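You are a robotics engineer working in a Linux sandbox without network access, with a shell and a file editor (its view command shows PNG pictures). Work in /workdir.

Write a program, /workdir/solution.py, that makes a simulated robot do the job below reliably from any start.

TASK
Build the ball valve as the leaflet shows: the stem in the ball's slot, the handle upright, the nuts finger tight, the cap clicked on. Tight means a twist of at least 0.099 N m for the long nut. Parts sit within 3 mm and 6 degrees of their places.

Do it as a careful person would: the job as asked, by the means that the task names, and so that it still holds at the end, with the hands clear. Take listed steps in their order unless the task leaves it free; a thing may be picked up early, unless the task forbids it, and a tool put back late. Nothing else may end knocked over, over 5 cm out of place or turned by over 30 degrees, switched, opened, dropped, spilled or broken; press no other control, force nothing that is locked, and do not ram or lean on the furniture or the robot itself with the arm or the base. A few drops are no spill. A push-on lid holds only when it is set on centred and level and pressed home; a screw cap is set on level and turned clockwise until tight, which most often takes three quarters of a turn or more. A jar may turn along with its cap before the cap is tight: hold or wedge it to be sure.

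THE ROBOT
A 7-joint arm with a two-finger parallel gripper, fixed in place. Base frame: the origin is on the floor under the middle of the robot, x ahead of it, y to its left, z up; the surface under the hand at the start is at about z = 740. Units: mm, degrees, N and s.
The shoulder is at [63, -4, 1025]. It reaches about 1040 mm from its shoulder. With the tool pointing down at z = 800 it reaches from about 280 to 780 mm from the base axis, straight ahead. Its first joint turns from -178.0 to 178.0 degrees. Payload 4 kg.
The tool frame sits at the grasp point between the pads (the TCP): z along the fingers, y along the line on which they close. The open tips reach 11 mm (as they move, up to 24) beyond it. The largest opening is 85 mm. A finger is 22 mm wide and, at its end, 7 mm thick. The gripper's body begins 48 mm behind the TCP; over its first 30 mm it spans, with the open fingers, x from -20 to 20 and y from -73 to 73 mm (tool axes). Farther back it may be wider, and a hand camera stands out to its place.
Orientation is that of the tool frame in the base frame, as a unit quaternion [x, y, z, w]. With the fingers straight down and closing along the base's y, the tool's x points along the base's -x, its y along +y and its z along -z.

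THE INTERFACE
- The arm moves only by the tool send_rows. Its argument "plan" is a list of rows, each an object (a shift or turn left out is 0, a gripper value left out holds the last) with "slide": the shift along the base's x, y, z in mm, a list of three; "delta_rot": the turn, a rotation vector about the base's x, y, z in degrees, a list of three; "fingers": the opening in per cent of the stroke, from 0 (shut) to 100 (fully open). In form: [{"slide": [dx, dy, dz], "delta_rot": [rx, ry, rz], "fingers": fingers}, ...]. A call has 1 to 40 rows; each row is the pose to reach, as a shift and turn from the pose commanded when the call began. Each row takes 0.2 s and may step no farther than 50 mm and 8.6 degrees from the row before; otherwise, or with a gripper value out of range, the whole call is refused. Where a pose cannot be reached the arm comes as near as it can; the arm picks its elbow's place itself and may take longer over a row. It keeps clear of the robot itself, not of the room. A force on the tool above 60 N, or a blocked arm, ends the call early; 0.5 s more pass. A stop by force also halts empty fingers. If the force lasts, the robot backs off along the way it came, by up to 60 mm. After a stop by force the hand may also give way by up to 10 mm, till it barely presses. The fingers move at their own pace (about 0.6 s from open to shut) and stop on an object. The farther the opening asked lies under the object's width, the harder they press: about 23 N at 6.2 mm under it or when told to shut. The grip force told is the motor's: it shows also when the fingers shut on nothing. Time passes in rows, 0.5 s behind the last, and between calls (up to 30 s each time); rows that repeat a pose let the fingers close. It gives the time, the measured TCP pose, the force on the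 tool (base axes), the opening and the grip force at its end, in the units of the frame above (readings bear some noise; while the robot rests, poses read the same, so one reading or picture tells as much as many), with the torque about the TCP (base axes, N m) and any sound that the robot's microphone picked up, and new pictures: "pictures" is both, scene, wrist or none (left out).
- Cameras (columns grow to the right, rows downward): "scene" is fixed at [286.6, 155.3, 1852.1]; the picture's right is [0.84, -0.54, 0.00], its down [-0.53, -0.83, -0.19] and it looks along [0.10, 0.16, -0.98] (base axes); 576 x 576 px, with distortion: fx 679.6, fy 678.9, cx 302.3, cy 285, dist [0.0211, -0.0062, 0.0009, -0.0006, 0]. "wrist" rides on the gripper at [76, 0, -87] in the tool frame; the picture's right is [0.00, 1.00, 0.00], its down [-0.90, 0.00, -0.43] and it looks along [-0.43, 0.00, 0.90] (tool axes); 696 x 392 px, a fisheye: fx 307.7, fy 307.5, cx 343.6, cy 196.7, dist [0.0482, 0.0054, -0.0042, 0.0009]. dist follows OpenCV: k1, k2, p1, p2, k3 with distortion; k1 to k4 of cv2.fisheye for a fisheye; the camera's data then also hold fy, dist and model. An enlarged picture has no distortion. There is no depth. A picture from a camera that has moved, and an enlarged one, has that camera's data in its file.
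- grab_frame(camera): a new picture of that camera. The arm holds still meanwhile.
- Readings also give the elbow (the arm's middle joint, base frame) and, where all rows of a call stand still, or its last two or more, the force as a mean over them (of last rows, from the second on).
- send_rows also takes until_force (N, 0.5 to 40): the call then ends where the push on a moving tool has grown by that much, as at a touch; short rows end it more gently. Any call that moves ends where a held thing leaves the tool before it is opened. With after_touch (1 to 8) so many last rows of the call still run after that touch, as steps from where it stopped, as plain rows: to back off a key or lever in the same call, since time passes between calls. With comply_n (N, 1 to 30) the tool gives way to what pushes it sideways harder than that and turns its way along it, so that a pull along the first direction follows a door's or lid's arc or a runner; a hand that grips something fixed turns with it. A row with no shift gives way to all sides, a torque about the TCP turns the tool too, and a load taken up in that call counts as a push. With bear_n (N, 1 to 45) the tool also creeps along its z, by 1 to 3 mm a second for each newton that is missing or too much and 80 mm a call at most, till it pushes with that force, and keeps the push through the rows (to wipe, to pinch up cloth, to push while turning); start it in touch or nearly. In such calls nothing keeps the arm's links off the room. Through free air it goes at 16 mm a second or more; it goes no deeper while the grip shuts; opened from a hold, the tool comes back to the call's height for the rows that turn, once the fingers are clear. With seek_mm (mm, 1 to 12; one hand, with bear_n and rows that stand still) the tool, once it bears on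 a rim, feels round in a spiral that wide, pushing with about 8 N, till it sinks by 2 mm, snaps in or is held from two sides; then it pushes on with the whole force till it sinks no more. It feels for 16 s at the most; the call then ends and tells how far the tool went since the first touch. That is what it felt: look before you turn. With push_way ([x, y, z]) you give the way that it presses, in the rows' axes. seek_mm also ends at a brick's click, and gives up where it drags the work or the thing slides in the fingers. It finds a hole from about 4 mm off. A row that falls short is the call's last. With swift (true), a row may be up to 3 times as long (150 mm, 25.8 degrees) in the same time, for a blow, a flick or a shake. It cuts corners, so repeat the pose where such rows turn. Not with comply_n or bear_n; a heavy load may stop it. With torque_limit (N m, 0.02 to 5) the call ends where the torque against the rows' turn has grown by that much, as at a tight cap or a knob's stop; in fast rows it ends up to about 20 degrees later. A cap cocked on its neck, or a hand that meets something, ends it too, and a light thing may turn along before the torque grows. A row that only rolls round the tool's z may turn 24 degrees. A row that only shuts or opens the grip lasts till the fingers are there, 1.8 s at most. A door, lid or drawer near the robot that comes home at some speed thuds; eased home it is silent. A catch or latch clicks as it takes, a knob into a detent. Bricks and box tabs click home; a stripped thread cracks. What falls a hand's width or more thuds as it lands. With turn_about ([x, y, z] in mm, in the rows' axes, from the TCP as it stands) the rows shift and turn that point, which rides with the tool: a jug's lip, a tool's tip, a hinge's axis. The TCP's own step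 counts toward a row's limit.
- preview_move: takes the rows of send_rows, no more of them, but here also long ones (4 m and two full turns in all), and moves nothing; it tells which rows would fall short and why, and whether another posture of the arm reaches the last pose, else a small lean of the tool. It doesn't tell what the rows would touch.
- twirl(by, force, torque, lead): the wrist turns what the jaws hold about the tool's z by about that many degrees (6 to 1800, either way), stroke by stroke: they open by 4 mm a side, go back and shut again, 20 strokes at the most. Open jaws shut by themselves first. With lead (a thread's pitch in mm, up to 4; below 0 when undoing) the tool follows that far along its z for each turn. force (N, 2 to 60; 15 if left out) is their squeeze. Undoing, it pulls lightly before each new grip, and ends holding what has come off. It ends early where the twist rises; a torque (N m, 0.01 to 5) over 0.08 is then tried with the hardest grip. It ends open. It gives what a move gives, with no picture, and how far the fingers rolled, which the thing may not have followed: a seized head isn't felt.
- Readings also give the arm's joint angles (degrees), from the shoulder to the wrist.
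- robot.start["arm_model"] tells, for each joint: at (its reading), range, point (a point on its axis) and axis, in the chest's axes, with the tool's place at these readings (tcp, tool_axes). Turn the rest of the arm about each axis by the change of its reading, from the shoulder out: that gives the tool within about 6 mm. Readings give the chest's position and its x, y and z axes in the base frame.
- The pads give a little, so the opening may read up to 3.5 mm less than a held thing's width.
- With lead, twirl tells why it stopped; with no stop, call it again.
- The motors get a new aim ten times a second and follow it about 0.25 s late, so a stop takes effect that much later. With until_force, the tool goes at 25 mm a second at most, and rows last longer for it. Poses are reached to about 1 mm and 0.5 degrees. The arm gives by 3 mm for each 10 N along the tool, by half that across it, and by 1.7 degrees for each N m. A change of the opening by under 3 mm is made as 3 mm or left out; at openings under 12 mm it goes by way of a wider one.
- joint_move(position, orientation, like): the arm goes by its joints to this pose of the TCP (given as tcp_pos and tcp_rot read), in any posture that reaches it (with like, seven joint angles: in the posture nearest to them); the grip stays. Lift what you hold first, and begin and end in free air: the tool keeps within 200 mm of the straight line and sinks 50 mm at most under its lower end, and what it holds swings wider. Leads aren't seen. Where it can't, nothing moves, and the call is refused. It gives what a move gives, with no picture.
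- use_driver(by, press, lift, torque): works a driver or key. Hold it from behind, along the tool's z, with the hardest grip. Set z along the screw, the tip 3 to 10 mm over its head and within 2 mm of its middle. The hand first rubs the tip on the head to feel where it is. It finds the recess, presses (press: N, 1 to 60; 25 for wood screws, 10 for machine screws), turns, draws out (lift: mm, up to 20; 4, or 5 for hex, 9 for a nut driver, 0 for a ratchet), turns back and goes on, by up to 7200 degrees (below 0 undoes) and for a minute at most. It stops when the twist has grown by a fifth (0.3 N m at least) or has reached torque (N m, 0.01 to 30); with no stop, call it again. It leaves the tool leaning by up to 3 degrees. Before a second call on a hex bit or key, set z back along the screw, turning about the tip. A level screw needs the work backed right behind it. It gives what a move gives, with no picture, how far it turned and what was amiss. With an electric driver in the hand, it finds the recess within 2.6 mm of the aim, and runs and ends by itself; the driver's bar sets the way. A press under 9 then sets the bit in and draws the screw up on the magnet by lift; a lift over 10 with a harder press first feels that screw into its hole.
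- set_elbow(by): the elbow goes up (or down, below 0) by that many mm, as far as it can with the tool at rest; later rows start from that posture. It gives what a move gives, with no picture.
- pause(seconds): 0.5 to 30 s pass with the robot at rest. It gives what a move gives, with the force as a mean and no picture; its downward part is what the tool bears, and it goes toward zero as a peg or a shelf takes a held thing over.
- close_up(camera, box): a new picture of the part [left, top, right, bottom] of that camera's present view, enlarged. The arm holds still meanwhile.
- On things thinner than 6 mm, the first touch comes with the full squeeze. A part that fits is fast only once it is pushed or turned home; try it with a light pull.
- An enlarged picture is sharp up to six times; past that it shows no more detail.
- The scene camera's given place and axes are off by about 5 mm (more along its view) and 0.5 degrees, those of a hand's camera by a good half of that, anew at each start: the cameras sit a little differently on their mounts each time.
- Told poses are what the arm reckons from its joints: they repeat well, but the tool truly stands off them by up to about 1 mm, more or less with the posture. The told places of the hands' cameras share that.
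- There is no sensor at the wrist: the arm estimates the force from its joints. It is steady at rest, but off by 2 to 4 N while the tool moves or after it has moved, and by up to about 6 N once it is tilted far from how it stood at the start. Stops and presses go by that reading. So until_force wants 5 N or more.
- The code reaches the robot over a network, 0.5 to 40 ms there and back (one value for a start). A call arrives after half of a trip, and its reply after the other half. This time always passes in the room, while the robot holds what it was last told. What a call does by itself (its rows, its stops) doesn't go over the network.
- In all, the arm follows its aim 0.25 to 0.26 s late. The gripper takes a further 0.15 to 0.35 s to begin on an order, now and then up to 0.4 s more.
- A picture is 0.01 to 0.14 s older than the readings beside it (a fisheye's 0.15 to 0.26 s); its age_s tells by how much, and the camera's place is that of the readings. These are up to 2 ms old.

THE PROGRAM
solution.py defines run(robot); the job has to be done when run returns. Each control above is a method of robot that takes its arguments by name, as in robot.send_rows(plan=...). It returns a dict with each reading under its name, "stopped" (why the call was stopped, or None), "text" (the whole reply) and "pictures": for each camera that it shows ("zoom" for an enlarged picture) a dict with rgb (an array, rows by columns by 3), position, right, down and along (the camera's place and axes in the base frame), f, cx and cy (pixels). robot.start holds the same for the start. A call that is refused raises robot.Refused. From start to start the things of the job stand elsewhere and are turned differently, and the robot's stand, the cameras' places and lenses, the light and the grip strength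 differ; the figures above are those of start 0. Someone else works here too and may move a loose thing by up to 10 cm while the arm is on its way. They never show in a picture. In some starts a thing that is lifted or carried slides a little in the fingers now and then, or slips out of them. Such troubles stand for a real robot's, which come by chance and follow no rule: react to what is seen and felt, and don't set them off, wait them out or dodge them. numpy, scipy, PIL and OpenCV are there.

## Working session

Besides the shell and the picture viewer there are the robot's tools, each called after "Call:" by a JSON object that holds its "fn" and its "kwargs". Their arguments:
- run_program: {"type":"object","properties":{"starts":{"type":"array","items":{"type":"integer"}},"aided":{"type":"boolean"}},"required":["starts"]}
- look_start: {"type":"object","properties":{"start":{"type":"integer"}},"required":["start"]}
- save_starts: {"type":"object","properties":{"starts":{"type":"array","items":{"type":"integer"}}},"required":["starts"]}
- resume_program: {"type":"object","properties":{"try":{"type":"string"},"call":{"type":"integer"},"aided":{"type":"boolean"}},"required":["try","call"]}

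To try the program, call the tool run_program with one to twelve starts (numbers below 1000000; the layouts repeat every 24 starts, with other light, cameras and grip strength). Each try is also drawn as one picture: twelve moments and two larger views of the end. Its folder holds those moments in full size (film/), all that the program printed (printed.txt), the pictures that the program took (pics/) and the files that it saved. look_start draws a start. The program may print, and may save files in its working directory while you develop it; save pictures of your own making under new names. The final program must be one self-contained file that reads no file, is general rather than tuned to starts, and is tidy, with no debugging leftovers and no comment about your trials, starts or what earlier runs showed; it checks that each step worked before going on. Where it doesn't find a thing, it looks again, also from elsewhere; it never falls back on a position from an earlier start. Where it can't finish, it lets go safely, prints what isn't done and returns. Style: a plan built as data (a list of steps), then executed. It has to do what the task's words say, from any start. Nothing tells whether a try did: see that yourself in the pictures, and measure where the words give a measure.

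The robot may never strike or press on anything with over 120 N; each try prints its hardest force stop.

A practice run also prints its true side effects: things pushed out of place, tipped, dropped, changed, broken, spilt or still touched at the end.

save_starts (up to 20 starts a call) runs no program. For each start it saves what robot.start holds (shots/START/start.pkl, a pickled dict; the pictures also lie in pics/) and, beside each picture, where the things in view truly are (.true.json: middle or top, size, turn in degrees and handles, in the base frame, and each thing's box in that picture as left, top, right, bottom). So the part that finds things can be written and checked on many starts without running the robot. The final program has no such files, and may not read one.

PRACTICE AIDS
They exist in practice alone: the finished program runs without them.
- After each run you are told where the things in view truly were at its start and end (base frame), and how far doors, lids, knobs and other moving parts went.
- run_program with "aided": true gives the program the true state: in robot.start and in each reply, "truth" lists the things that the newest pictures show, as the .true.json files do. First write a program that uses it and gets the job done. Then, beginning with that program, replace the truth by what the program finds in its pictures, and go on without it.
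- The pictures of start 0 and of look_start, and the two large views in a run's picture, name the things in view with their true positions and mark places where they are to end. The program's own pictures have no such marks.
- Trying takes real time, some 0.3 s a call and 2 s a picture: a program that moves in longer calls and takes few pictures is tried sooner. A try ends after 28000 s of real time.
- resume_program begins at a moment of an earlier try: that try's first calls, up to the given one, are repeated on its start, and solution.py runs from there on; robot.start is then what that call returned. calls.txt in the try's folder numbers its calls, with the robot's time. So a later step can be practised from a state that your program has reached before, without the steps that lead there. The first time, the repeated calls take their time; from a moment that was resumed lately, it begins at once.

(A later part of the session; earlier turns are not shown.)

```bash
cd /workdir/dev; cat src/b_models.py src/e_world.py
```

```text
# ---------------------------------------------------------------- the things (z along each part's axis)

STUDS = [(-29.0, 29.0), (29.0, 29.0), (-29.0, -29.0), (29.0, -29.0)]
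FRONTWARD = turn(x=90)     # lays a part's z toward the front of the fixture, and its y upright
FIXTURE = Model([
    slab(outline(16, 76, 58, 6.4), 0, 9.6, 0, 0.6),
    slab(outline(16, 40, 40, 12), 28.9, 37.8, 0, 0.8),
    *[Solid(ROUND, [(37, 3.74), (92, 3.74), (92.2, 3.95), (108.7, 3.95), (111, 2.95)], shift(x, y)) for x, y in STUDS],
    *[slab(ROUND, 9, 10.5, 7.24, at=shift(x, y)) for x in (-65.1, 65.1) for y in (-47.1, 47.1)],
    *[box(x - 18, x + 18, -16, 16, 9, 28.1) for x in (-34, 34)],
    Solid(ROUND, [(37, 24.6), (42.9, 24.6), (43.9, 23.6)]),
    Solid(ROUND, [(20, 12.33), (39.84, 12.33), (39.85, 21.25), (42.9, 21.25), (43.9, 22.25)], hole=True),
], 2.0)
SEAL = Model([slab(ROUND, -1.35, 1.35, 29.45), slab(ROUND, -1.35, 1.35, 24.93, hole=True)], 2.0)
SEAT = Model([slab(ROUND, -5.45, 5.45, 20.9, 0.5),
              Solid(ROUND, [(-5.45, 12.35), (1.5, 12.35), (1.51, 13.5), (5.45, 17.9)], hole=True)], 1.5)
SEAT.crease &= abs(norm(SEAT.points[:, :2]) - 15.7) > 3     # the white cup's own edges hardly show
LATITUDES = np.linspace(-1, 1, 13) * np.arcsin(15.8 / 20.7)
BALL = Model([Solid(ROUND, 20.7 * np.stack([np.sin(LATITUDES), np.cos(LATITUDES)], 1)),
              slab(ROUND, -15.8, 15.8, 12.4, hole=True), box(-4, 4, -25, -16.6, -16, 16, hole=True)], 1.5)
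BODY = Model([
    slab(ROUND, -21.8, 21.8, 29.8),
    *[slab(ROUND, 14, 23.8, 8.2, 0.5, shift(x, y)) for x, y in STUDS],
    *[slab(outline(4, 5.6, 8.2), 14, 23.8, 0, 0.5, turn(z=45 + 90 * k) @ shift(35.4)) for k in range(4)],
    slab(ROUND, 20, 46, 12.45, 0.7, FRONTWARD),
    slab(ROUND, -21.8, 21.8, 24.9, 1, hole=True),
    slab(ROUND, 20, 46, 6.4, 0.8, FRONTWARD, hole=True),
    *[slab(ROUND, 14, 23.8, 4.55, 0.5, shift(x, y), hole=True) for x, y in STUDS],
], 1.5)
END = Model([
    slab(ROUND, -14.7, -8, 24.6), slab(outline(16, 40, 40, 12), -8.5, 0.4, 0, 0.8), slab(ROUND, -1, 14.7, 18.9, 0.8),
    slab(ROUND, -14.7, 14.7, 13.85, 0.6, hole=True),
    *[slab(ROUND, -8.5, 0.4, 4.4, 0.5, shift(x, y), hole=True) for x, y in STUDS],
], 1.5)
STEM = Model([
    Solid(outline(4, 3.4, 4.65), [(-28.1, -1.2), (-26.6, 0), (-22.3, 0)]),
    Solid(ROUND, [(-22.3, 5.3), (-21.6, 6.02), (11.2, 6.02)]),
    Solid(outline(4, 4.28), [(11.2, 0), (18.35, 0), (19.65, -1)]),
    Solid(ROUND, [(19.65, 2.9), (27.3, 2.9), (28.1, 2.1)]),
], 0.7)
RING = Model([slab(ROUND, -5.07, 5.07, 11, 0.5), slab(ROUND, -5.07, 5.07, 6.37, 0.8, hole=True)], 0.8)
HANDLE = Model([slab(outline(8, 9.2, 34.65, 1.5), -4.1, 4.1, 0, 0.8), slab(outline(4, 4.54), -4.1, 4.1, 0, 1, hole=True)])
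CAP = Model([Solid(outline(6, 8), [(-7.45, -0.6), (-6.85, 0), (1.15, 0), (1.85, -0.7), (2.55, 0), (6.65, 0), (7.45, -0.8)], turn(z=30)),
             Solid(ROUND, [(-7.45, 4.05), (-6.65, 3.25), (1.5, 3.25)], hole=True)], 0.7)
WASHER = Model([slab(ROUND, -1, 1, 8.7, 0.3), slab(ROUND, -1, 1, 4.35, 0.5, hole=True)], 0.7)
NUT = Model([slab(outline(6, 6.5), -12, 12, 0, 0.7, turn(z=30)), slab(ROUND, -12, 12, 4.4, 0.9, hole=True)], 0.7)
WASHER_RIBS = (160, 210, 260, 310)
TRAYS = [Model([slab(outline(16, a, b, 5), 0, 6, at=shift(x, y)), *[box(u - c, u + c, v - d, v + d, 5, top) for u, v, c, d, top in ribs]], 3.0)
         for x, y, a, b, ribs in [      # in the fixture's frame: middle, half sizes, and the same with the top for each rib
             (-215, 60, 77.5, 37.5, [(u, 60, 2.8, 34, 14) for u in (-269, -241, -189, -161)]),
             (235, 40, 105, 52, [(u, 64.5, 4, 18.5, 14) for u in WASHER_RIBS]),
             (235, -100, 105, 42, [(148.5, -100, 1.5, 14, 9), (165.5, -100, 1.5, 14, 9), (198.3, -100, 1.5, 8, 9),
                                   (219.7, -100, 1.5, 8, 9), (261, -100, 13, 8.7, 29)])]]
LEAFLET = Model([slab((unit(np.array([(265.0, 53.0), (-265.0, 140.0), (0.0, -1.0)])), np.array([189.3, 0.0, 0.0])),
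                      -210, 210, at=turn(z=90) @ turn(x=90))], 10.0)      # from the middle of its foot


# A way to pinch a part: along the x of `frame`, where it is `width` wide, with the fingertips `sink` under that frame.
# The fingers aim deeper by `dip`, so that they bear on the ground; a `shaky` hold is only good for a short way.
Hold = namedtuple('Hold', 'frame width sink cost dip shaky', defaults=[0.0, 0.7, False])


class Kind:
    """A sort of part. `lies` are the ways it may rest, the first `usual` of them as it is laid out; `fold` turns about its
    axis look alike, and so do its ends if it is `two_way`; `mixups` are poses that a first look may not tell from the
    true one; `least` is the merit that a close look must reach; a `thin` part jumps out of a hard grip."""

    def __init__(self, name, model, paint, lies, holds=(), fold=1, two_way=False, usual=1, mixups=(), least=0.4, yaw_step=10.0, thin=False):
        self.name, self.model, self.paint, self.holds = name, model, paint, holds
        self.fold, self.mixups, self.least, self.yaw_step, self.thin = fold, mixups, least, yaw_step, thin
        self.twins = [turn(z=360 * k / fold) @ turn(y=flip) for flip in (0, 180)[:1 + two_way] for k in range(fold)]
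        self.rests = [shift(z=-apply(R, model.points)[:, 2].min()) @ R for R in lies]
        self.usual = self.rests[:usual]

    def yaws(self, rest):
        """The headings that tell apart the ways to lie in this rest."""
        alike = [rotvec(rest @ S @ inv(rest)) for S in self.twins]
        return np.arange(0, min([360] + [abs(r[2]) for r in alike if norm(r[:2]) < 1 < abs(r[2])]) - 1, self.yaw_step)

    def nearest(self, T, goal):
        """Of the poses that look like T, the one that is turned least from the goal."""
        return max((T @ S for S in self.twins), key=lambda U: (U[:3, :3] * goal[:3, :3]).sum())

    def upward(self, T, rest):
        """Where the side of a part at T points that is on top in this rest."""
        return max(((T @ S)[:3, :3] @ rest[2, :3] for S in self.twins), key=lambda axis: axis[2])


UPRIGHT, UPTURNED = np.eye(4), turn(x=180)
ANY = 36
BASE = Kind('fixture', FIXTURE, 'blue', [UPRIGHT], fold=2)
KINDS = {kind.name: kind for kind in [      # in the order of the search: what is found hides what only looks like a later kind
    Kind('body', BODY, 'steel', [UPRIGHT, UPTURNED],
         [Hold(shift(), 59.6, 2), Hold(shift(z=14), 59.6, 6, 2), Hold(shift(0, -8.1, 8) @ turn(z=90), 75.8, 6, 3)], least=0.35),
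    Kind('end', END, 'steel', [UPRIGHT, UPTURNED], [Hold(shift(z=7.5) @ turn(z=a), 37.8, 5.2, a / 30) for a in (0, 15, 75)], 4),
    Kind('seat', SEAT, 'steel', [UPRIGHT, UPTURNED], [Hold(shift(), 41.8, 0)], ANY, usual=2, mixups=[UPTURNED]),
    Kind('seal', SEAL, 'teal', [UPRIGHT], [Hold(shift(25.9), 7, 1.35, 0, 3)], ANY, True, thin=True),
    Kind('ball', BALL, 'steel', [UPRIGHT], [Hold(turn(z=a), 41.4, 6, abs(a) / 30) for a in range(-75, 91, 15)],
         two_way=True, least=0.17, yaw_step=360),
    Kind('stem', STEM, 'steel', [FRONTWARD], [Hold(shift(z=15) @ turn(z=a), 12, 2.5, 0, 2) for a in range(-80, 91, 10)]
         + [Hold(turn(y=90), 56.2, 4, 2)], 2, mixups=[turn(z=a) for a in range(30, 180, 30)]),
    Kind('handle', HANDLE, 'red', [FRONTWARD, UPRIGHT, turn(y=90)],
         [Hold(shift(z=7.5), 18.4, 3.7), Hold(shift(), 18.4, 3.7, 1), Hold(turn(z=90), 69.3, 6, 2)], 2, True),
    Kind('ring', RING, 'brass', [FRONTWARD, UPRIGHT], [Hold(shift(z=7), 22, 7.5), Hold(shift(), 22, 4.6, 1)], ANY, True),
    Kind('washer', WASHER, 'steel', [UPRIGHT],
         [Hold(shift(y=y), 17.4, sink, y / 4 + 3 - sink / 2) for y in (0, 4) for sink in (5, 3.5)]
         + [Hold(shift(y=y), 17.4, 1.1, y / 4, 3.5, True) for y in (0, 4, 7)], ANY, True, thin=True),
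    Kind('nut', NUT, 'steel', [FRONTWARD, UPRIGHT],
         [Hold(turn(z=90), 13, -2), Hold(shift(z=5), 15, 5.5, 1), Hold(turn(y=90), 24, 4, 3), Hold(turn(y=90), 24, -2.2, 5),
          Hold(shift(7) @ turn(y=90), 24, 4, 4)], 6, True),
    Kind('cap', CAP, 'black', [FRONTWARD, UPRIGHT, UPTURNED],
         [Hold(shift(z=5), 18.5, 6), Hold(turn(z=90), 16, 5, 1), Hold(turn(y=90), 14.9, 5, 3)], 6, mixups=[UPTURNED], least=0.3),
]}


# ---------------------------------------------------------------- what lies where

WORKTOP = (-560, 560, -252, 360)     # the part of the table, in the fixture's frame, where parts are sought and put
LEVELS = (0.0, 6.0, 9.6, 14.0)       # the table, a tray's floor, the fixture's plate, a tray's ribs


class Thing:
    def __init__(self, kind, pose):
        self.kind, self.pose = kind, pose

    @property
    def place(self):
        return self.pose[:3, 3]

    @property
    def shape(self):
        return self.kind.model, self.pose


class Bench:
    """What is known of the table: the fixture with what is built on it, the furniture and the loose parts."""

    def __init__(self, fixture):
        self.fixture, self.leaflet = fixture, fixture @ shift(0, 130)
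        self.loose, self.built = [], []
        self.misses = []        # where a part could not be taken or put down, with the hand's orientation; and the hold

    def screens(self, but=None):
        """The shapes that may hide a part, each with its pose."""
        return [(FIXTURE, self.fixture), (LEAFLET, self.leaflet), *[thing.shape for thing in self.built + self.loose if thing is not but]]

    def trouble(self, place):
        return sum(norm(T[:3, 3] - place) < 20 for T, _ in self.misses)

    def clear(self, model, T, margin, but=None):
        """Whether a shape keeps this far from the sides of everything, and does not sink into any top."""
        if apply(inv(self.fixture) @ T, model.points)[:, 2].min() < -0.4:
            return False
        shapes, T = self.screens(but) + [(tray, self.fixture) for tray in TRAYS], shift(z=margin + 0.5) @ T
        return not any(touching(model, T, other, pose, margin) for other, pose in shapes)

    def ground(self, point):
        """The point on the table, a tray's floor or the fixture's plate under this one."""
        x, y, _ = apply(inv(self.fixture), point)
        floors = [(FIXTURE, 9.6)] + [(tray, 6.0) for tray in TRAYS]
        return apply(self.fixture, [x, y, max([0] + [z for model, z in floors if model.contains(np.array([[x, y, 3.0]]))[0]])])

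    def vacant(self, kind, T, but=None):
        """Whether a part could be there for all that is known."""
        x, y, _ = apply(inv(self.fixture), T[:3, 3])
        points = apply(T, kind.model.core[:300])
        return (WORKTOP[0] < x < WORKTOP[1] and WORKTOP[2] < y < WORKTOP[3] and (abs(x) > 78 or abs(y) > 20)
                and all(model.contains(apply(inv(pose), points)).mean() < 0.06 for model, pose in self.screens(but)))

    def spot(self, kind, areas, rests, count=1, but=None):
        """The best matches for a kind, as (merit, pose); each area is a view, a middle and a half width."""
        found = [(score, T, view, middle) for view, middle, half in areas for score, T in search(kind, view, middle, half, rests)]
        tried = []
        for _, T, view, middle in sorted(found, key=lambda f: -f[0]):
            sight = view.eye - T[:3, 3]
            T = shift(*sight * (self.ground(T[:3, 3])[2] - middle[2]) / sight[2]) @ T
            screens = self.screens(but)
            fresh = sum(norm(T[:3, 3] - U[:3, 3]) < 10 for _, U in tried) < 2 * len(rests)
            if fresh and self.vacant(kind, T, but) and view.coat(kind, T, screens)[0] > 0.4:
                T, agree = fit(kind.model, T, [view], (3, 3, 2, 1, 1, 8), (4, 2.5, 1.5, 0.9), screens)
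                tried.append((merit(kind, T, [view], agree, screens), T))
                if len(tried) >= 2 * count * len(rests) + 2 * len(areas):
                    break
        best = []
        for score, T in sorted(tried, key=lambda f: -f[0]):
            if all(norm(T[:3, 3] - U[:3, 3]) > 10 for _, U in best):
                best.append((score, T))
        return best

    def measure(self, thing, views):
        """Fit a loose part to views from above and from the side: flat or leaning, either way round. Returns the merit."""
        kind, T, screens = thing.kind, thing.pose, self.screens(thing)
        sight = views[0].eye - thing.place
        starts = [shift(*sight * rise / sight[2]) @ T for rise in (0, 4, 8)]
        if kind.model.radius < 15:
            starts += [placed(turn(*tip) @ T, starts[1][:3, 3]) for tip in ((24, 0), (-24, 0), (0, 24), (0, -24))]
        starts += [T @ other for other in kind.mixups]
        tried = [fit(kind.model, U, views, (3, 3, 3, 8, 8, 8), (3, 1.6, 0.9, 0.5), screens) for U in starts]
        T, agree = max(tried, key=lambda f: f[1])
        thing.pose = T
        for rest in kind.rests:
            axis = kind.upward(T, rest)
            height = apply(inv(self.fixture), T[:3, 3])[2] - rest[2, 3]
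            level = min(LEVELS, key=lambda z: abs(z - height))
            if angle_between(axis, UP) < 5:
                U = placed(turn(*unit(np.cross(axis, UP)) * angle_between(axis, UP)) @ T, T[:3, 3])
                U = shift(z=level - height) @ U if abs(level - height) < 1.3 else U
                thing.pose, agree = fit(kind.model, U, views, (1, 1, 0.01, 0.01, 0.01, 3), (0.9, 0.5), screens)
        return merit(kind, thing.pose, views, agree, screens)

    def free_spots(self, near, shoulder):
        """Places on the bare table for a part to be put on, the handiest first."""
        grid = apply(self.fixture, [(x, y, 0) for x in range(-425, 426, 25) for y in range(-200, 126, 25)])
        shapes = self.screens() + [(tray, self.fixture) for tray in TRAYS]
        clutter = np.concatenate([apply(pose, model.points[::7]) for model, pose in shapes])
        room = cKDTree(clutter[:, :2]).query(grid[:, :2])[0]
        out = norm((grid - shoulder)[:, :2])
        cost = np.maximum(70 - room, 0) / 10 + np.maximum(abs(out - 500) - 90, 0) / 30 + (norm(grid - near) + norm(grid - self.fixture[:3, 3])) / 300
        return [grid[k] for k in np.argsort(cost) if room[k] > 25 and not self.trouble(grid[k])
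                and abs(self.ground(grid[k])[2] - grid[k, 2]) < 1][:24:4]

    def perches(self, washer):
        """Places on the ribs of the washers' tray, the handiest first."""
        def cost(spot):
            room = min([norm(spot - thing.place) for thing in self.loose if thing is not washer] + [45])
            return norm(spot - washer.place) - 12 * room

        return sorted(apply(self.fixture, [(x, y, LEVELS[-1]) for x in WASHER_RIBS for y in (55, 65, 75)]), key=cost)
```

```bash
cd /workdir/dev; cat src/f_job.py; cat src/a_geom.py
```

```text
# ---------------------------------------------------------------- getting about, and finding things

TABLE = 740.0
TILTS = (0, 10, -10, 20, -20, 30, -30, 40, -40, 50, -50)
SURVEY = [(-100, -120), (-300, -120), (-280, 110), (0, 110), (280, 110), (300, -120), (100, -120)]


class Setback(Exception):
    """Something went wrong, and the step starts afresh."""


class Scout:
    """Moves the arm about the bench without touching anything, and finds out what lies where."""

    def __init__(self, robot):
        self.robot, self.arm = robot, Arm(robot)
        self.bench = None
        self.held, self.grip = None, None       # the part in the hand, with its pose in the tool frame; how it was taken
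        self.missing = Counter()                # the parts that are not built in yet
        self.mirages = []                       # where a closer look did not bear out a part
        self.surveys = 0
        self.lost = None                        # the part that last left the fingers
        self.balked = None                      # the part that last met something early as it was put down

    def free(self, T, opening, margin, but=None):
        return self.arm.reaches(T) and self.bench.clear(gripper(round(min(opening, STROKE))), T, margin, but)

    def route(self, goal, opening):
        """Poses that lead up, across and down to the goal, as low as is safe."""
        arm, bench = self.arm, self.bench
        shapes = [(gripper(round(opening)), np.eye(4))] + ([self.held.shape] if self.held else [])

        def raised(T, height):
            low = min(apply(T @ G, model.points)[:, 2].min() for model, G in shapes)
            return arm.within(shift(z=max(TABLE + height - low, 0)) @ T)

        def in_front(T):
            return shift(*bench.fixture[:3, 1] * min(-20 - apply(inv(bench.fixture), T[:3, 3])[1], 0)) @ T

        heights = (28, 60, 95, 135, 160, 200)[int(norm((goal - arm.aim)[:2, 3]) > 120):]
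        for height, detour in [*product(heights, (False, True)), (285, False)] if bench else [(285, False)]:
            A, B = raised(arm.aim, height), raised(goal, height)
            C, D = (in_front(A), in_front(B)) if detour else (A, B)
            across = [raised(T, height) for T in [A, *arm.between(A, C), *arm.between(C, D, 38, arm.swing(goal)), *arm.between(D, B)]]
            probes = (U for S, T in zip(across[::-1], across[-2::-1]) for U in [S, *arm.between(S, T, 13)[:-1]])
            if bench and all(bench.clear(model, shift(z=-8) @ T @ G, 10) for T in probes for model, G in shapes):
                break
        poses = [arm.aim]
        for T in [*across, goal]:
            if not alike(T, poses[-1], 0.05, 0.05):
                poses += arm.between(poses[-1], T, 48) + [T] * (T is across[0] or T is across[-1])
        return poses[1:]

    def travel(self, goal, opening=None):
        arm = self.arm
        for attempt in range(3):
            why = arm.follow(self.route(goal, arm.opening if opening is None else opening) or [goal], opening)
            self.check_hold()
            if why and 'force' in why:
                raise Setback('the hand met something on its way')
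            arm.rest_elbow()
            if alike(arm.pose, goal, 3, 2) and arm.state['joint angles'][5] > 0:
                return
            if attempt:
                arm.unwind()
        raise Setback('the arm did not get there')

    def drop_at(self, kind, T):
        """Note that a part has come down somewhere under this pose."""
        self.lost = Thing(kind, placed(T, self.bench.ground(T[:3, 3]) + UP * kind.rests[0][2, 3]))
        self.bench.loose.append(self.lost)

    def check_hold(self):
        if self.held and not self.arm.holds(self.grip.hold):
            thing, self.held = self.held, None
            self.drop_at(thing.kind, self.arm.pose @ thing.pose)
            raise Setback(f'the {thing.kind.name} slipped out of the fingers')

    def peek(self, point, half, slant, facing=None, but=None):
        """A picture of what lies within `half` mm of the point: `slant` degrees off the vertical, toward `facing` if it can be."""
        arm, near, options = self.arm, max(195, 2.6 * half), []
        for yaw, tilt, back in product(range(0, 360, 30), (-55, -40, -25.5, -10, 0, 10, 20), (0, 60, 140)):
            T = arm.within(arm.viewing(point, near + back, heading(self.bench.fixture[:3, 1]) + yaw, tilt))
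            camera = T @ arm.camera
            sight = point - camera[:3, 3]
            askew = 0 if facing is None else abs(wrap(heading(sight) - facing))
            options.append((arm.effort(T) + abs(angle_between(sight, -UP) - slant) / 8 + abs(norm(sight) - near) / 100
                            + angle_between(sight, camera[:3, 2]) / 15 + askew / 12, T))
        marks = point + np.c_[np.r_[ROUND[0][::3] * 0.6, ROUND[0][::6] * 0.2] * half, np.zeros(18)]
        marks = apply(but.pose, but.kind.model.core[:40]) if but else marks
        best = np.inf, None
        for cost, T in sorted(options, key=lambda o: o[0]):
            if cost < best[0] and self.free(T, STROKE, 15):
                cost += 8 * screened(marks, (T @ arm.camera)[:3, 3], [(gripper(round(STROKE)), T), *self.bench.screens(but)]).mean()
                best = min(best, (cost, T), key=lambda o: o[0])
        if best[1] is None:
            raise Setback('there is no place to look from')
        self.travel(best[1], STROKE)
        return arm.look(point, half)

    def find_fixture(self):
        """The fixture's rough pose, with its y away from the robot; sought in the first pictures, then along an arc."""
        arm = self.arm
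        views = [View(picture) for picture in self.robot.start['pictures'].values()]
        for bearing in (None, 0, 50, -50, 100, -100):
            if bearing is not None:
                self.travel(arm.within(arm.viewing(apply(turn(z=bearing), [550, 0, TABLE]), 450, bearing + 180, -25.5)), STROKE)
                views = [View(self.robot.grab_frame(camera=name)['pictures'][name]) for name in ('wrist', 'scene')]
            found = [f for view in views for f in search(BASE, view, np.array([0, 0, TABLE]), 900, BASE.rests)]
            places = [T[:3, 3] for _, T in sorted(found, key=lambda f: -f[0]) if 300 < norm((T[:3, 3] - arm.shoulder)[:2]) < 800]
            for place in places[:2]:
                self.travel(arm.within(arm.viewing(place, 430, heading(arm.shoulder - place), -25.5)), STROKE)
                view = arm.look(place, 170)
                fits = [fit(FIXTURE, T, [view], (8, 8, 1, 0.1, 0.1, 5), (8, 5, 3, 1.5, 0.9))
                        for _, T in search(BASE, view, place, 110, BASE.rests)[:3]]
                T, agree = max(fits, key=lambda f: f[1], default=(None, 0))
                if agree > 0.4:
                    return T if T[:3, 1] @ (T[:3, 3] - arm.shoulder) > 0 else T @ turn(z=180)
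        raise Setback('the fixture was not found')

    def set_up(self):
        """Find the fixture, and learn from it how the hand's camera sits on its mount."""
        arm, self.bench = self.arm, None
        arm.mount, self.surveys = np.eye(4), 0
        fixture = self.find_fixture()
        self.bench, middle, views = Bench(fixture), apply(fixture, [0, 0, 50]), []
        for yaw, tilt in ((0, 0), (90, 0), (180, 0), (180, -25)):
            self.travel(arm.within(arm.viewing(middle, 240, heading(fixture[:3, 1]) + yaw, tilt)), STROKE)
            views.append(arm.look(middle, 85))
        arm.mount, self.bench.fixture, agree = calibrate(views, fixture)
        if agree < 0.4:
            raise Setback('the pictures of the fixture do not agree')
        self.survey()
        if len(self.bench.loose) < self.missing.total():
            self.survey()

    def survey(self):
        """Look the whole table over for the missing parts, each time from other places."""
        arm, bench, views = self.arm, self.bench, []
        x0, y0, yaw = [(0, 0, 180), (60, 45, 150), (-60, -45, 210), (-60, 45, 180), (60, -45, 180)][self.surveys % 5]
        for x, y in SURVEY:
            point = apply(bench.fixture, [x + x0, y + y0, 0])
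            self.travel(arm.within(arm.viewing(point, 420, heading(bench.fixture[:3, 1]) + yaw, -25.5)), STROKE)
            views.append(arm.look(point, 195))
        if not self.surveys:
            bench.leaflet = find_leaflet(views, bench.fixture)
        self.surveys, bench.loose = self.surveys + 1, []
        areas = [(view, np.r_[view.eye[:2], TABLE + 3], 175) for view in views]
        for name, kind in KINDS.items():
            count = self.missing[name]
            found = bench.spot(kind, areas, kind.rests if bench.built else kind.usual, count) if count else []
            found = [(score / (1 + sum(k is kind and norm(T[:3, 3] - place) < 12 for k, place in self.mirages)), T) for score, T in found]
            bench.loose += [Thing(kind, T) for score, T in sorted(found, key=lambda f: -f[0])[:count] if score > kind.least / 2]

    def locate(self, thing):
        """Measure a part at or near the place where it is believed to be. Returns whether it is there."""
        kind, bench = thing.kind, self.bench
        close = kind.model.radius + 16
        for half in (close, close + 115, close):
            top = self.peek(thing.place, half, 0, but=thing)
            found = bench.spot(kind, [(top, bench.ground(thing.place), half - kind.model.radius + 5)], kind.rests, but=thing)
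            if found and found[0][0] > 0.7 * kind.least:
                believed, thing.pose = thing.pose, found[0][1]
                if half > close:
                    continue
                if bench.measure(thing, [top, self.peek(thing.place, close, 38, but=thing)]) > kind.least:
                    return True
                thing.pose = believed
            if half > close:
                break
        self.mirages.append((kind, thing.place))
        bench.loose.remove(thing)
        return False

    def find_slot(self, ball):
        """Turn the ball's pose to where its slot is, which shows only from its own side. Returns whether it was seen."""
        facing = heading(ball.place - self.arm.shoulder)
        for turned in (0, 90, -90, 180, 45, -135):
            view = self.peek(ball.place, 35, 40, facing + turned, ball)
            ball.pose, contrast = slot_in(view, ball.pose)
            if contrast > 0.5:
                if abs(wrap(heading(ball.place - view.eye) - heading(ball.pose[:3, 1]))) > 35:
                    view = self.peek(ball.place, 35, 40, heading(ball.pose[:3, 1]), ball)
                    ball.pose, contrast = slot_in(view, ball.pose)
                return contrast > 0.5
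        return False
from collections import Counter, namedtuple
from functools import cached_property, lru_cache
from itertools import product
from typing import NamedTuple

import cv2
import numpy as np
from scipy.optimize import least_squares
from scipy.spatial import cKDTree
from scipy.spatial.transform import Rotation

# ---------------------------------------------------------------- poses (4 x 4, mm, degrees)


def shift(x=0.0, y=0.0, z=0.0):
    T = np.eye(4)
    T[:3, 3] = x, y, z
    return T


def turn(x=0.0, y=0.0, z=0.0):
    """The pose that turns by this rotation vector."""
    T = np.eye(4)
    T[:3, :3] = cv2.Rodrigues(np.radians([float(x), y, z]))[0]
    return T


def inv(T):
    return np.linalg.inv(T)


def apply(T, points):
    return np.asarray(points, float) @ T[:3, :3].T + T[:3, 3]


def rotvec(T):
    return Rotation.from_matrix(T[:3, :3]).as_rotvec(degrees=True)


def placed(T, position):
    """The same orientation at another position."""
    T = T.copy()
    T[:3, 3] = position
    return T


def norm(v):
    return np.linalg.norm(v, axis=-1)


def unit(v):
    return v / (norm(v)[..., None] + 1e-12)


def wrap(angle, period=360.0):
    return (angle + period / 2) % period - period / 2


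def heading(v):
    return np.degrees(np.arctan2(v[1], v[0]))


def angle_between(a, b):
    return np.degrees(np.arccos(np.clip(unit(np.asarray(a, float)) @ unit(np.asarray(b, float)), -1, 1)))


def alike(A, B, mm, degrees):
    return norm((A - B)[:3, 3]) < mm and norm(rotvec(A @ inv(B))) < degrees


# ---------------------------------------------------------------- shapes


def outline(sides, half_x, half_y=None, corner=None):
    """A convex outline as its sides' directions and distances; a rounded rectangle with `corner`."""
    a = np.arange(sides) * 2 * np.pi / sides
    normals = np.stack([np.cos(a), np.sin(a)], 1)
    if half_y is None:
        return normals, np.full(sides, float(half_x))
    corner = corner or 0.0
    return normals, np.abs(normals) @ [half_x - corner, half_y - corner] + corner


ROUND = outline(36, 0)
SIGHT = np.r_[0.8, 1.5, 2.5, 4:70:3, 70:130:6, 130:500:20]     # where a line of sight is probed


class Solid:
    """An outline swept along z and grown by the profile's (z, offset) pairs; a hole takes stuff away."""

    def __init__(self, shape, profile, at=None, hole=False):
        self.normals, self.reach = shape
        self.profile = np.array(profile, float)
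        self.at = np.eye(4) if at is None else at
        self.back = inv(self.at)
        self.hole = hole

    def contains(self, points, grow):
        p = apply(self.back, points)
        z, offset = self.profile.T
        beyond, grow = (1, -grow) if self.hole else (grow, grow)
        inside = (p[:, 2] > z[0] - beyond) & (p[:, 2] < z[-1] + beyond)
        p = p[inside]
        out = np.hypot(p[:, 0], p[:, 1]) if self.normals is ROUND[0] else (self.normals @ p[:, :2].T - self.reach[:, None]).max(0)
        inside[inside] = out < np.interp(p[:, 2], z, offset) + grow
        return inside

    def edges(self, spacing):
        """Points on the facets' edges, each with its direction and the normals of its two faces."""
        n, after = self.normals, np.roll(self.normals, -1, 0)
        z, offset = self.profile.T
        corner = np.linalg.inv(np.stack([n, after], 1))
        reach = np.stack([self.reach, np.roll(self.reach, -1)], 1)
        xy = np.einsum('kab,ikb->ika', corner, reach + offset[:, None, None])
        v = np.dstack([xy, np.broadcast_to(z[:, None], xy.shape[:2])])
        side = np.dstack([np.diff(z)[:, None, None] * n, np.repeat(-np.diff(offset)[:, None], len(n), 1)])
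        side = unit(side) * (-1 if self.hole else 1)
        cap = np.tile([0.0, 0.0, 1.0], (1, len(n), 1))
        faces = np.concatenate([-cap, side, cap])
        rings = np.roll(v, 1, 1), v, faces[:-1], faces[1:]
        ribs = v[:-1], v[1:], side, np.roll(side, -1, 1)
        a, b, n1, n2 = (np.concatenate([r.reshape(-1, 3), m.reshape(-1, 3)]) for r, m in zip(rings, ribs))
        count = np.maximum(np.round(norm(b - a) / spacing), norm(b - a) > 0.2 * spacing).astype(int)
        k = np.repeat(np.arange(len(a)), count)
        share = (np.arange(len(k)) - np.repeat(np.cumsum(count) - count, count) + 0.5) / count[k]
        R = self.at[:3, :3].T
        return apply(self.at, a[k] + (b - a)[k] * share[:, None]), unit(b - a)[k] @ R, n1[k] @ R, n2[k] @ R


def slab(shape, z0, z1, grow=0.0, bevel=0.0, at=None, hole=False):
    """A straight solid whose two rims are bevelled."""
    rim = grow + (bevel if hole else -bevel)
    profile = [(z0, rim), (z0 + bevel, grow), (z1 - bevel, grow), (z1, rim)] if bevel else [(z0, grow), (z1, grow)]
    return Solid(shape, profile, at, hole)


def box(x0, x1, y0, y1, z0, z1, bevel=0.0, hole=False):
    return slab(outline(4, (x1 - x0) / 2, (y1 - y0) / 2), z0, z1, 0, bevel, shift((x0 + x1) / 2, (y0 + y1) / 2), hole)


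class Model:
    """A thing's shape, with the edges that a camera may see of it."""

    def __init__(self, solids, spacing=1.0):
        self.solids = solids
        parts = [s.edges(spacing) for s in solids]
        stuff = np.concatenate([p[0] for p, s in zip(parts, solids) if not s.hole])
        self.low, self.high = stuff.min(0) - 0.5, stuff.max(0) + 0.5
        keep = np.concatenate([~self.contains(p[0], -0.25) & self.contains(p[0], 0.25) for p in parts])
        self.points, self.tangents, self.n1, self.n2 = (np.concatenate(c)[keep] for c in zip(*parts))
        self.crease = (self.n1 * self.n2).sum(1) < 0.88
        self.middle = (self.low + self.high) / 2
        self.radius = norm(self.points - self.middle).max()

    @cached_property
    def core(self):
        """Points spread through the thing's stuff."""
        points = np.random.default_rng(0).uniform(self.low, self.high, (20000, 3))
        return points[self.contains(points, -0.3)][:1500]

    def contains(self, points, grow=0.0):
        near = ((points > self.low - grow) & (points < self.high + grow)).all(-1)
        points = points[near]
        inside = np.zeros(len(points), bool)
        for s in self.solids if len(points) else ():
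            inside = inside & ~s.contains(points, grow) if s.hole else inside | s.contains(points, grow)
        near[near] = inside
        return near

    def blocks(self, points, eye, grow):
        """Which of these points the thing hides from the eye; both are in the thing's frame."""
        sight = unit(eye - points)
        along = ((self.middle - points) * sight).sum(1)
        near = np.flatnonzero(norm(points - self.middle + sight * np.maximum(along, 0)[:, None]) < self.radius + 1)
        steps = SIGHT[SIGHT < min(along.max(initial=0) + self.radius, norm(eye - points).min(initial=1e3) - 15)]
        hidden = np.zeros(len(points), bool)
        if len(near):
            hidden[near] = self.contains(points[near, None] + sight[near, None] * steps[:, None], grow).any(1)
        return hidden

    def visible(self, T, eye, screens=()):
        """Indices and weights of the edge points that the eye sees."""
        own = apply(inv(T), eye)
        a, b = (((own - self.points) * n).sum(1) > 0 for n in (self.n1, self.n2))
        k = np.flatnonzero((a != b) | (a & b & self.crease))
        k = k[~self.blocks(self.points[k], own, -0.2)]
        k = k[~screened(apply(T, self.points[k]), eye, screens)]
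        return k, np.where(a[k] != b[k], 1.0, 0.5)


def touching(model, T, other, pose, margin):
    """Whether two shapes come within the margin of each other."""
    if norm(apply(T, model.middle) - apply(pose, other.middle)) > model.radius + other.radius + margin:
        return False
    relative = inv(pose) @ T
    return other.contains(apply(relative, model.points), margin).any() or model.contains(apply(inv(relative), other.points), margin).any()


def screened(points, eye, screens):
    """Which points lie behind one of the screens, each a model and its pose."""
    hidden = np.zeros(len(points), bool)
    for model, pose in screens:
        hidden[~hidden] = model.blocks(apply(inv(pose), points[~hidden]), apply(inv(pose), eye), 0.3)
    return hidden
```

```bash
cd /workdir; ls runs | tail -8; grep -n "" runs/034_start58/log.txt | tail -48 | cut -c1-200
```

```text
029_start63
029_start65
029_start66
030_start58
031_start58
032_start58
033_start58
034_start58
87:[1249 2785s]    [  3.8 -74.   63.2] [-12.5  -8.5   4.6] 
88:[1250 2786s]    [  3.7 -73.9  63.1] [-12.7 -10.2   5.3] 
89:[1251 2786s]    [  3.9 -72.4  63.6] [-12.  -11.4   6.1] 
90:[1252 2787s]    [  4.  -71.8  63.7] [-12.2 -12.    6. ] 
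91:[1253 2788s]    [  4.  -71.4  63.8] [-12.  -12.9   5.7] 
92:[1254 2789s]    [  4.  -71.1  63.8] [-12.2 -14.2   6.4] 
93:[1255 2790s]    [  3.9 -70.7  63.9] [-11.7 -16.2   7.2] 
94:[1256 2791s]    [  3.8 -70.7  64. ] [-12.  -18.    7.9] 
95:[1260 2801s]   guarded STOP off [-0.7 -0.9  5.2] F [ 0.   -0.43  1.9 ] part [  -0.8 -150.9   11.7]
96:[1261 2802s]   guarded STOP off [-0.4 -0.6  5.1] F [ 0.28 -0.43  1.6 ] part [  -0.5 -150.6   11.6]
97:[1267 2813s] GAUGE body 0.4 t0 (0.77) stem -44.1 t91 (0.40) ring -52.1 t92 (0.84) handle -61.4 t92 (0.66) s028
98:[1271 2821s] GAUGE body -0.7 t0 (0.72) stem -43.0 t91 (0.68) ring -51.1 t93 (0.84) handle -60.3 t92 (0.78) s029
99:[1271 2821s] corner [ -0.  -87.5  54.7] [  0.  -65.8  58.5]
100:[1273 2828s] at pin [ -0.2 -80.7  81.1] lag [-0.2  0.2  0.4] F [-0.71 -2.12  0.9 ] 13.9 
101:[1275 2830s] pinched [  0.3 -80.8  81.1] lag [0.3 0.1 0.4] F [-0.28 -1.84  0.8 ] 6.0 
102:[1276 2831s] pulled [  0.4 -83.6  81.1] lag [ 0.1 -0.  -0. ] F [-0.5 -0.5  1.1] 6.0 
103:[1276 2831s] by -2.828598304099294
104:[1282 2844s] GAUGE body 0.5 t0 (0.74) stem -42.4 t93 (0.51) ring -54.8 t90 (0.62) handle -59.7 t88 (0.29) s030
105:[1286 2852s] GAUGE body -0.8 t0 (0.72) stem -40.6 t86 (0.49) ring -50.2 t91 (0.30) handle -62.9 t92 (0.61) s031
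106:[1290 2858s]  spot cap [0.58] 0cpu s032
107:[1293 2862s]  measure cap 0.54 [  -0.1 -155.1    8.    75.9  -57.8  -57.9] fits [0.78, 0.78, 0.78, 0.78, 0.76, 0.78, 0.76, 0.53, 0.77]  1cpu s033
108:[1293 2862s]  plan_fit w18.5 s6 o28.5 pick yaw -75 tilt 10 roll 91 -> [  0.  -76.   62.3] yaw 0 tilt 10 roll 174 0cpu
109:[1303 2874s]  pick g33.7 0.81 moved [-0.1 -0.  -0.  -0.   0.   0. ] op 18.4 carry [-0.17  0.   -0.9 ] s034
110:[1306 2879s]  line_up firm 0.71 [-0.1  0.5  0.   0.   0.  -0. ] slid 0.75 [-1.   0.6  1.1 -0.1  0.2 -0.2] onto 0.41 [ 0.3 -2.4 -0.  -0. ] op 18.4 s035
111:[1308 2882s]   guarded end off [ 0.3 -0.1 -0.6] F [-0.28 -1.27  1.5 ] part [  0.5 -78.6  61.7]
112:[1308 2882s] in [  1.2 -87.8  80.6] lag [ 0.3 -0.1 -0.6] F [-0.28 -1.27  1.5 ] 18.4 
113:[1309 2883s] side [  3.4 -88.1  80.8] lag [-0.5 -0.5 -0.4] F [-1.91  0.35  2.1 ] 18.4 
114:[1310 2883s] side [  4.5 -88.5  81.1] lag [-2.5 -0.9 -0.1] F [-4.52  0.57  2.3 ] 18.4 
115:[1311 2884s] side [  4.8 -88.5  81.2] lag [-5.1 -0.9 -0. ] F [-8.06  0.15  3.2 ] 18.4 
116:[1312 2885s] side [  5.3 -88.2  81.4] lag [-7.6 -0.6  0.2] F [-12.02  -0.84   3.6 ] 18.4 
117:[1313 2885s] side [  5.5 -88.2  81.5] lag [-9.8 -0.6  0.3] F [-13.5    0.08   2.91] 18.4 
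118:[1314 2886s] side [  5.9 -88.2  81.6] lag [-11.2  -0.6   0.4] F [-16.62  -0.48   2.81] 18.4 
119:[1315 2887s] side [  5.9 -88.2  81.7] lag [-12.   -0.6   0.5] F [-16.9   -0.34   2.91] 18.4 
120:[1316 2888s] side [  6.  -88.4  82. ] lag [-12.7  -0.8   0.8] F [-18.53  -1.11   3.41] 18.4 
121:[1317 2888s]    [  4.7 -79.   63.1] [-18.2  -0.8   2.6] 
122:[1318 2889s]    [  4.7 -78.7  63.1] [-18.1  -2.7   3.7] 
123:[1319 2890s]    [  4.7 -78.1  62.9] [-18.5  -3.8   4. ] 
124:[1320 2891s]    [  4.8 -77.2  62.9] [-19.1  -4.8   4.4] 
125:[1321 2892s]    [  4.3 -76.6  63. ] [-18.9  -4.7   4.4] 
126:[1322 2893s]    [  4.6 -75.9  63. ] [-19.   -4.9   4.5] 
127:[1323 2894s]    [  4.5 -74.6  63.1] [-18.8  -5.5   4.7] 
128:[1324 2895s]    [  4.4 -74.   63.1] [-19.   -7.1   5. ] 
129:[1325 2896s]    [  4.3 -73.7  62.7] [-18.   -8.2   5. ] 
130:[1326 2897s]    ! send_rows heard: snap J 
131:[1326 2897s]    [  3.7 -72.9  62.7] [-18.3  -9.2   5.3]  snap
132:[1327 2898s] neutral [  2.3 -85.1  81.4] lag [ 1.3 -1.5  0.2] F [-0.7   1.55  2.7 ] 18.4  snap
133:[1334 2912s] GAUGE body 0.4 t0 (0.70) ring -51.1 t91 (0.23) handle -63.9 t92 (0.54) cap -75.8 t92 (0.82) s036
134:[1338 2920s] GAUGE body -0.5 t0 (0.71) ring -50.5 t90 (0.37) handle -63.0 t92 (0.79) cap -74.8 t92 (0.76) s037
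```

```bash
cd /workdir; for k in seal seat ball body stem end washer nut ring handle cap; do echo "-- $k"; grep -h " inspect $k " runs/029_start*/log.txt | sed -e 's/.*inspect [a-z]* //' | awk '{print $1,$2,$3,$4}' | sed 's/coat.*//' | tr '\n' ';' | cut -c1-600; echo; done
```

```text
-- seal
None [0.22, 0.17, 0.19];True [0.85] ;None [0.51, 0.76, 0.57];True [0.72] ;None [0.21, 0.19, 0.23];True [0.78] ;None [0.44, 0.56, 0.69];True [0.69] ;None [0.26, 0.16, 0.25];True [0.83] ;None [0.23, 0.2, 0.26];True [0.77] ;None [0.53, 0.5, 0.71];True [0.81] ;None [0.26, 0.19, 0.22];True [0.85] ;None [0.61, 0.58, 0.61];True [0.57] ;None [0.23, 0.28, 0.24];True [0.76] ;None [0.56, 0.46, 0.67];True [0.86] ;None [0.21, 0.26, 0.27];True [0.79] ;None [0.53, 0.58, 0.68];True [0.58] ;None [0.28, 0.26, 0.2];True [0.85] ;None [0.43, 0.52, 0.4];True [0.84] ;

-- seat
True [0.38, 0.41] ;True [0.91] ;None [0.3, 0.35, 0.37];True [0.76] ;True [0.37, 0.41] ;True [0.67] ;None [0.3, 0.37, 0.37];True [0.6] ;True [0.36, 0.49] ;True [0.72] ;None [0.26, 0.39, 0.38];True [0.37, 0.41] ;True [0.61] ;False [0.3, 0.39, 0.41];True [0.6] ;False [0.35, 0.58] ;True [0.8] ;False [0.27, 0.41] ;True [0.78] ;True [0.36, 0.41] ;True [0.62] ;None [0.27, 0.33, 0.33];True [0.73] ;True [0.4, 0.42] ;True [0.56] ;None [0.38, 0.39, 0.4];True [0.7] ;True [0.41] ;True [0.84] ;None [0.24, 0.34, 0.3];True [0.67] ;

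-- ball
None [0.18, 0.29, 0.21];True [0.78] ;False [0.19, 0.18] ;True [0.71] ;None [0.2, 0.23, 0.24];True [0.75] ;None [0.17, 0.2, 0.21];True [0.76] ;None [0.18, 0.2, 0.21];True [0.71] ;None [0.16, 0.21, 0.22];True [0.67] ;None [0.16, 0.2, 0.21];True [0.69] ;None [0.15, 0.17, 0.19];True [0.63] ;

-- body
None [0.15, 0.13, 0.14];True [0.63] ;None [0.16, 0.13, 0.13];True [0.52] ;None [0.15, 0.13, 0.14];True [0.58] ;None [0.15, 0.14, 0.14];True [0.65] ;None [0.14, 0.14, 0.14];True [0.6] ;None [0.15, 0.13, 0.13];True [0.6] ;None [0.13, 0.13, 0.14];True [0.6] ;None [0.14, 0.14, 0.14];True [0.63] ;

-- stem
None [0.22, 0.1, 0.11];True [0.74] ;None [0.14, 0.12, 0.14];True [0.74] ;None [0.22, 0.13, 0.14];True [0.69] ;None [0.12, 0.12, 0.14];True [0.69] ;None [0.23, 0.18, 0.15];True [0.67] ;None [0.24, 0.1, 0.11];True [0.68] ;None [0.25, 0.15, 0.16];True [0.67] ;None [0.22, 0.1, 0.1];True [0.7] ;

-- end
None [0.18, 0.19, 0.26];True [0.72] ;None [0.15, 0.23, 0.26];True [0.51] ;None [0.19, 0.18, 0.25];True [0.64] ;None [0.17, 0.21, 0.26];True [0.66] ;None [0.17, 0.26, 0.23];True [0.63] ;None [0.15, 0.24, 0.22];True [0.68] ;None [0.18, 0.23, 0.23];True [0.59] ;

-- washer
None [0.21, 0.32, 0.26];True [0.64] ;None [0.26, 0.28, 0.29];True [0.73] ;None [0.28, 0.27, 0.27];True [0.69] ;None [0.3, 0.27, 0.38];True [0.58] ;None [0.23, 0.31, 0.21];True [0.64] ;None [0.3, 0.3, 0.29];True [0.65] ;None [0.31, 0.3, 0.26];True [0.66] ;None [0.16, 0.33, 0.31];True [0.67] ;None [0.21, 0.3, 0.23];True [0.69] ;None [0.28, 0.23, 0.29];True [0.74] ;None [0.16, 0.3, 0.27];True [0.67] ;None [0.29, 0.29, 0.31];True [0.6] ;None [0.32, 0.3, 0.25];True [0.66] ;None [0.27, 0.22, 0.29];True [0.65] ;None [0.39, 0.29, 0.29];True [0.6] ;None [0.33, 0.29, 0.24];True [0.67] ;None [0.18, 0.29,

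-- nut
None [0.11, 0.12, 0.17];None [0.15, 0.11, 0.16];True [0.74] ;None [0.18, 0.15, 0.18];True [0.77] ;None [0.15, 0.16, 0.12];True [0.75] ;None [0.1, 0.16, 0.14];None [0.11, 0.17, 0.17];None [0.18, 0.17, 0.17];True [0.57] ;None [0.15, 0.16, 0.19];True [0.68] ;None [0.13, 0.17, 0.17];True [0.72] ;None [0.11, 0.19, 0.17];None [0.1, 0.15, 0.18];True [0.62] ;None [0.12, 0.15, 0.14];True [0.62] ;None [0.16, 0.16, 0.15];True [0.6] ;None [0.11, 0.18, 0.16];True [0.63] ;None [0.19, 0.17, 0.15];True [0.76] ;None [0.13, 0.15, 0.19];True [0.73] ;None [0.19, 0.18, 0.15];True [0.73] ;None [0.14, 0.21, 0.15];Tr

-- ring
None [0.32, 0.29, 0.28];True [0.87] ;None [0.34, 0.23, 0.23];True [0.8] ;None [0.34, 0.28, 0.3];True [0.74] ;

-- handle
None [0.27, 0.16, 0.18];False [0.43, 0.49] ;True [0.42] ;None [0.18, 0.17, 0.17];True [0.5] ;None [0.25, 0.15, 0.17];

-- cap
None [0.14, 0.24, 0.24];True [0.67] ;None [0.14, 0.25, 0.25];True [0.6] ;
```

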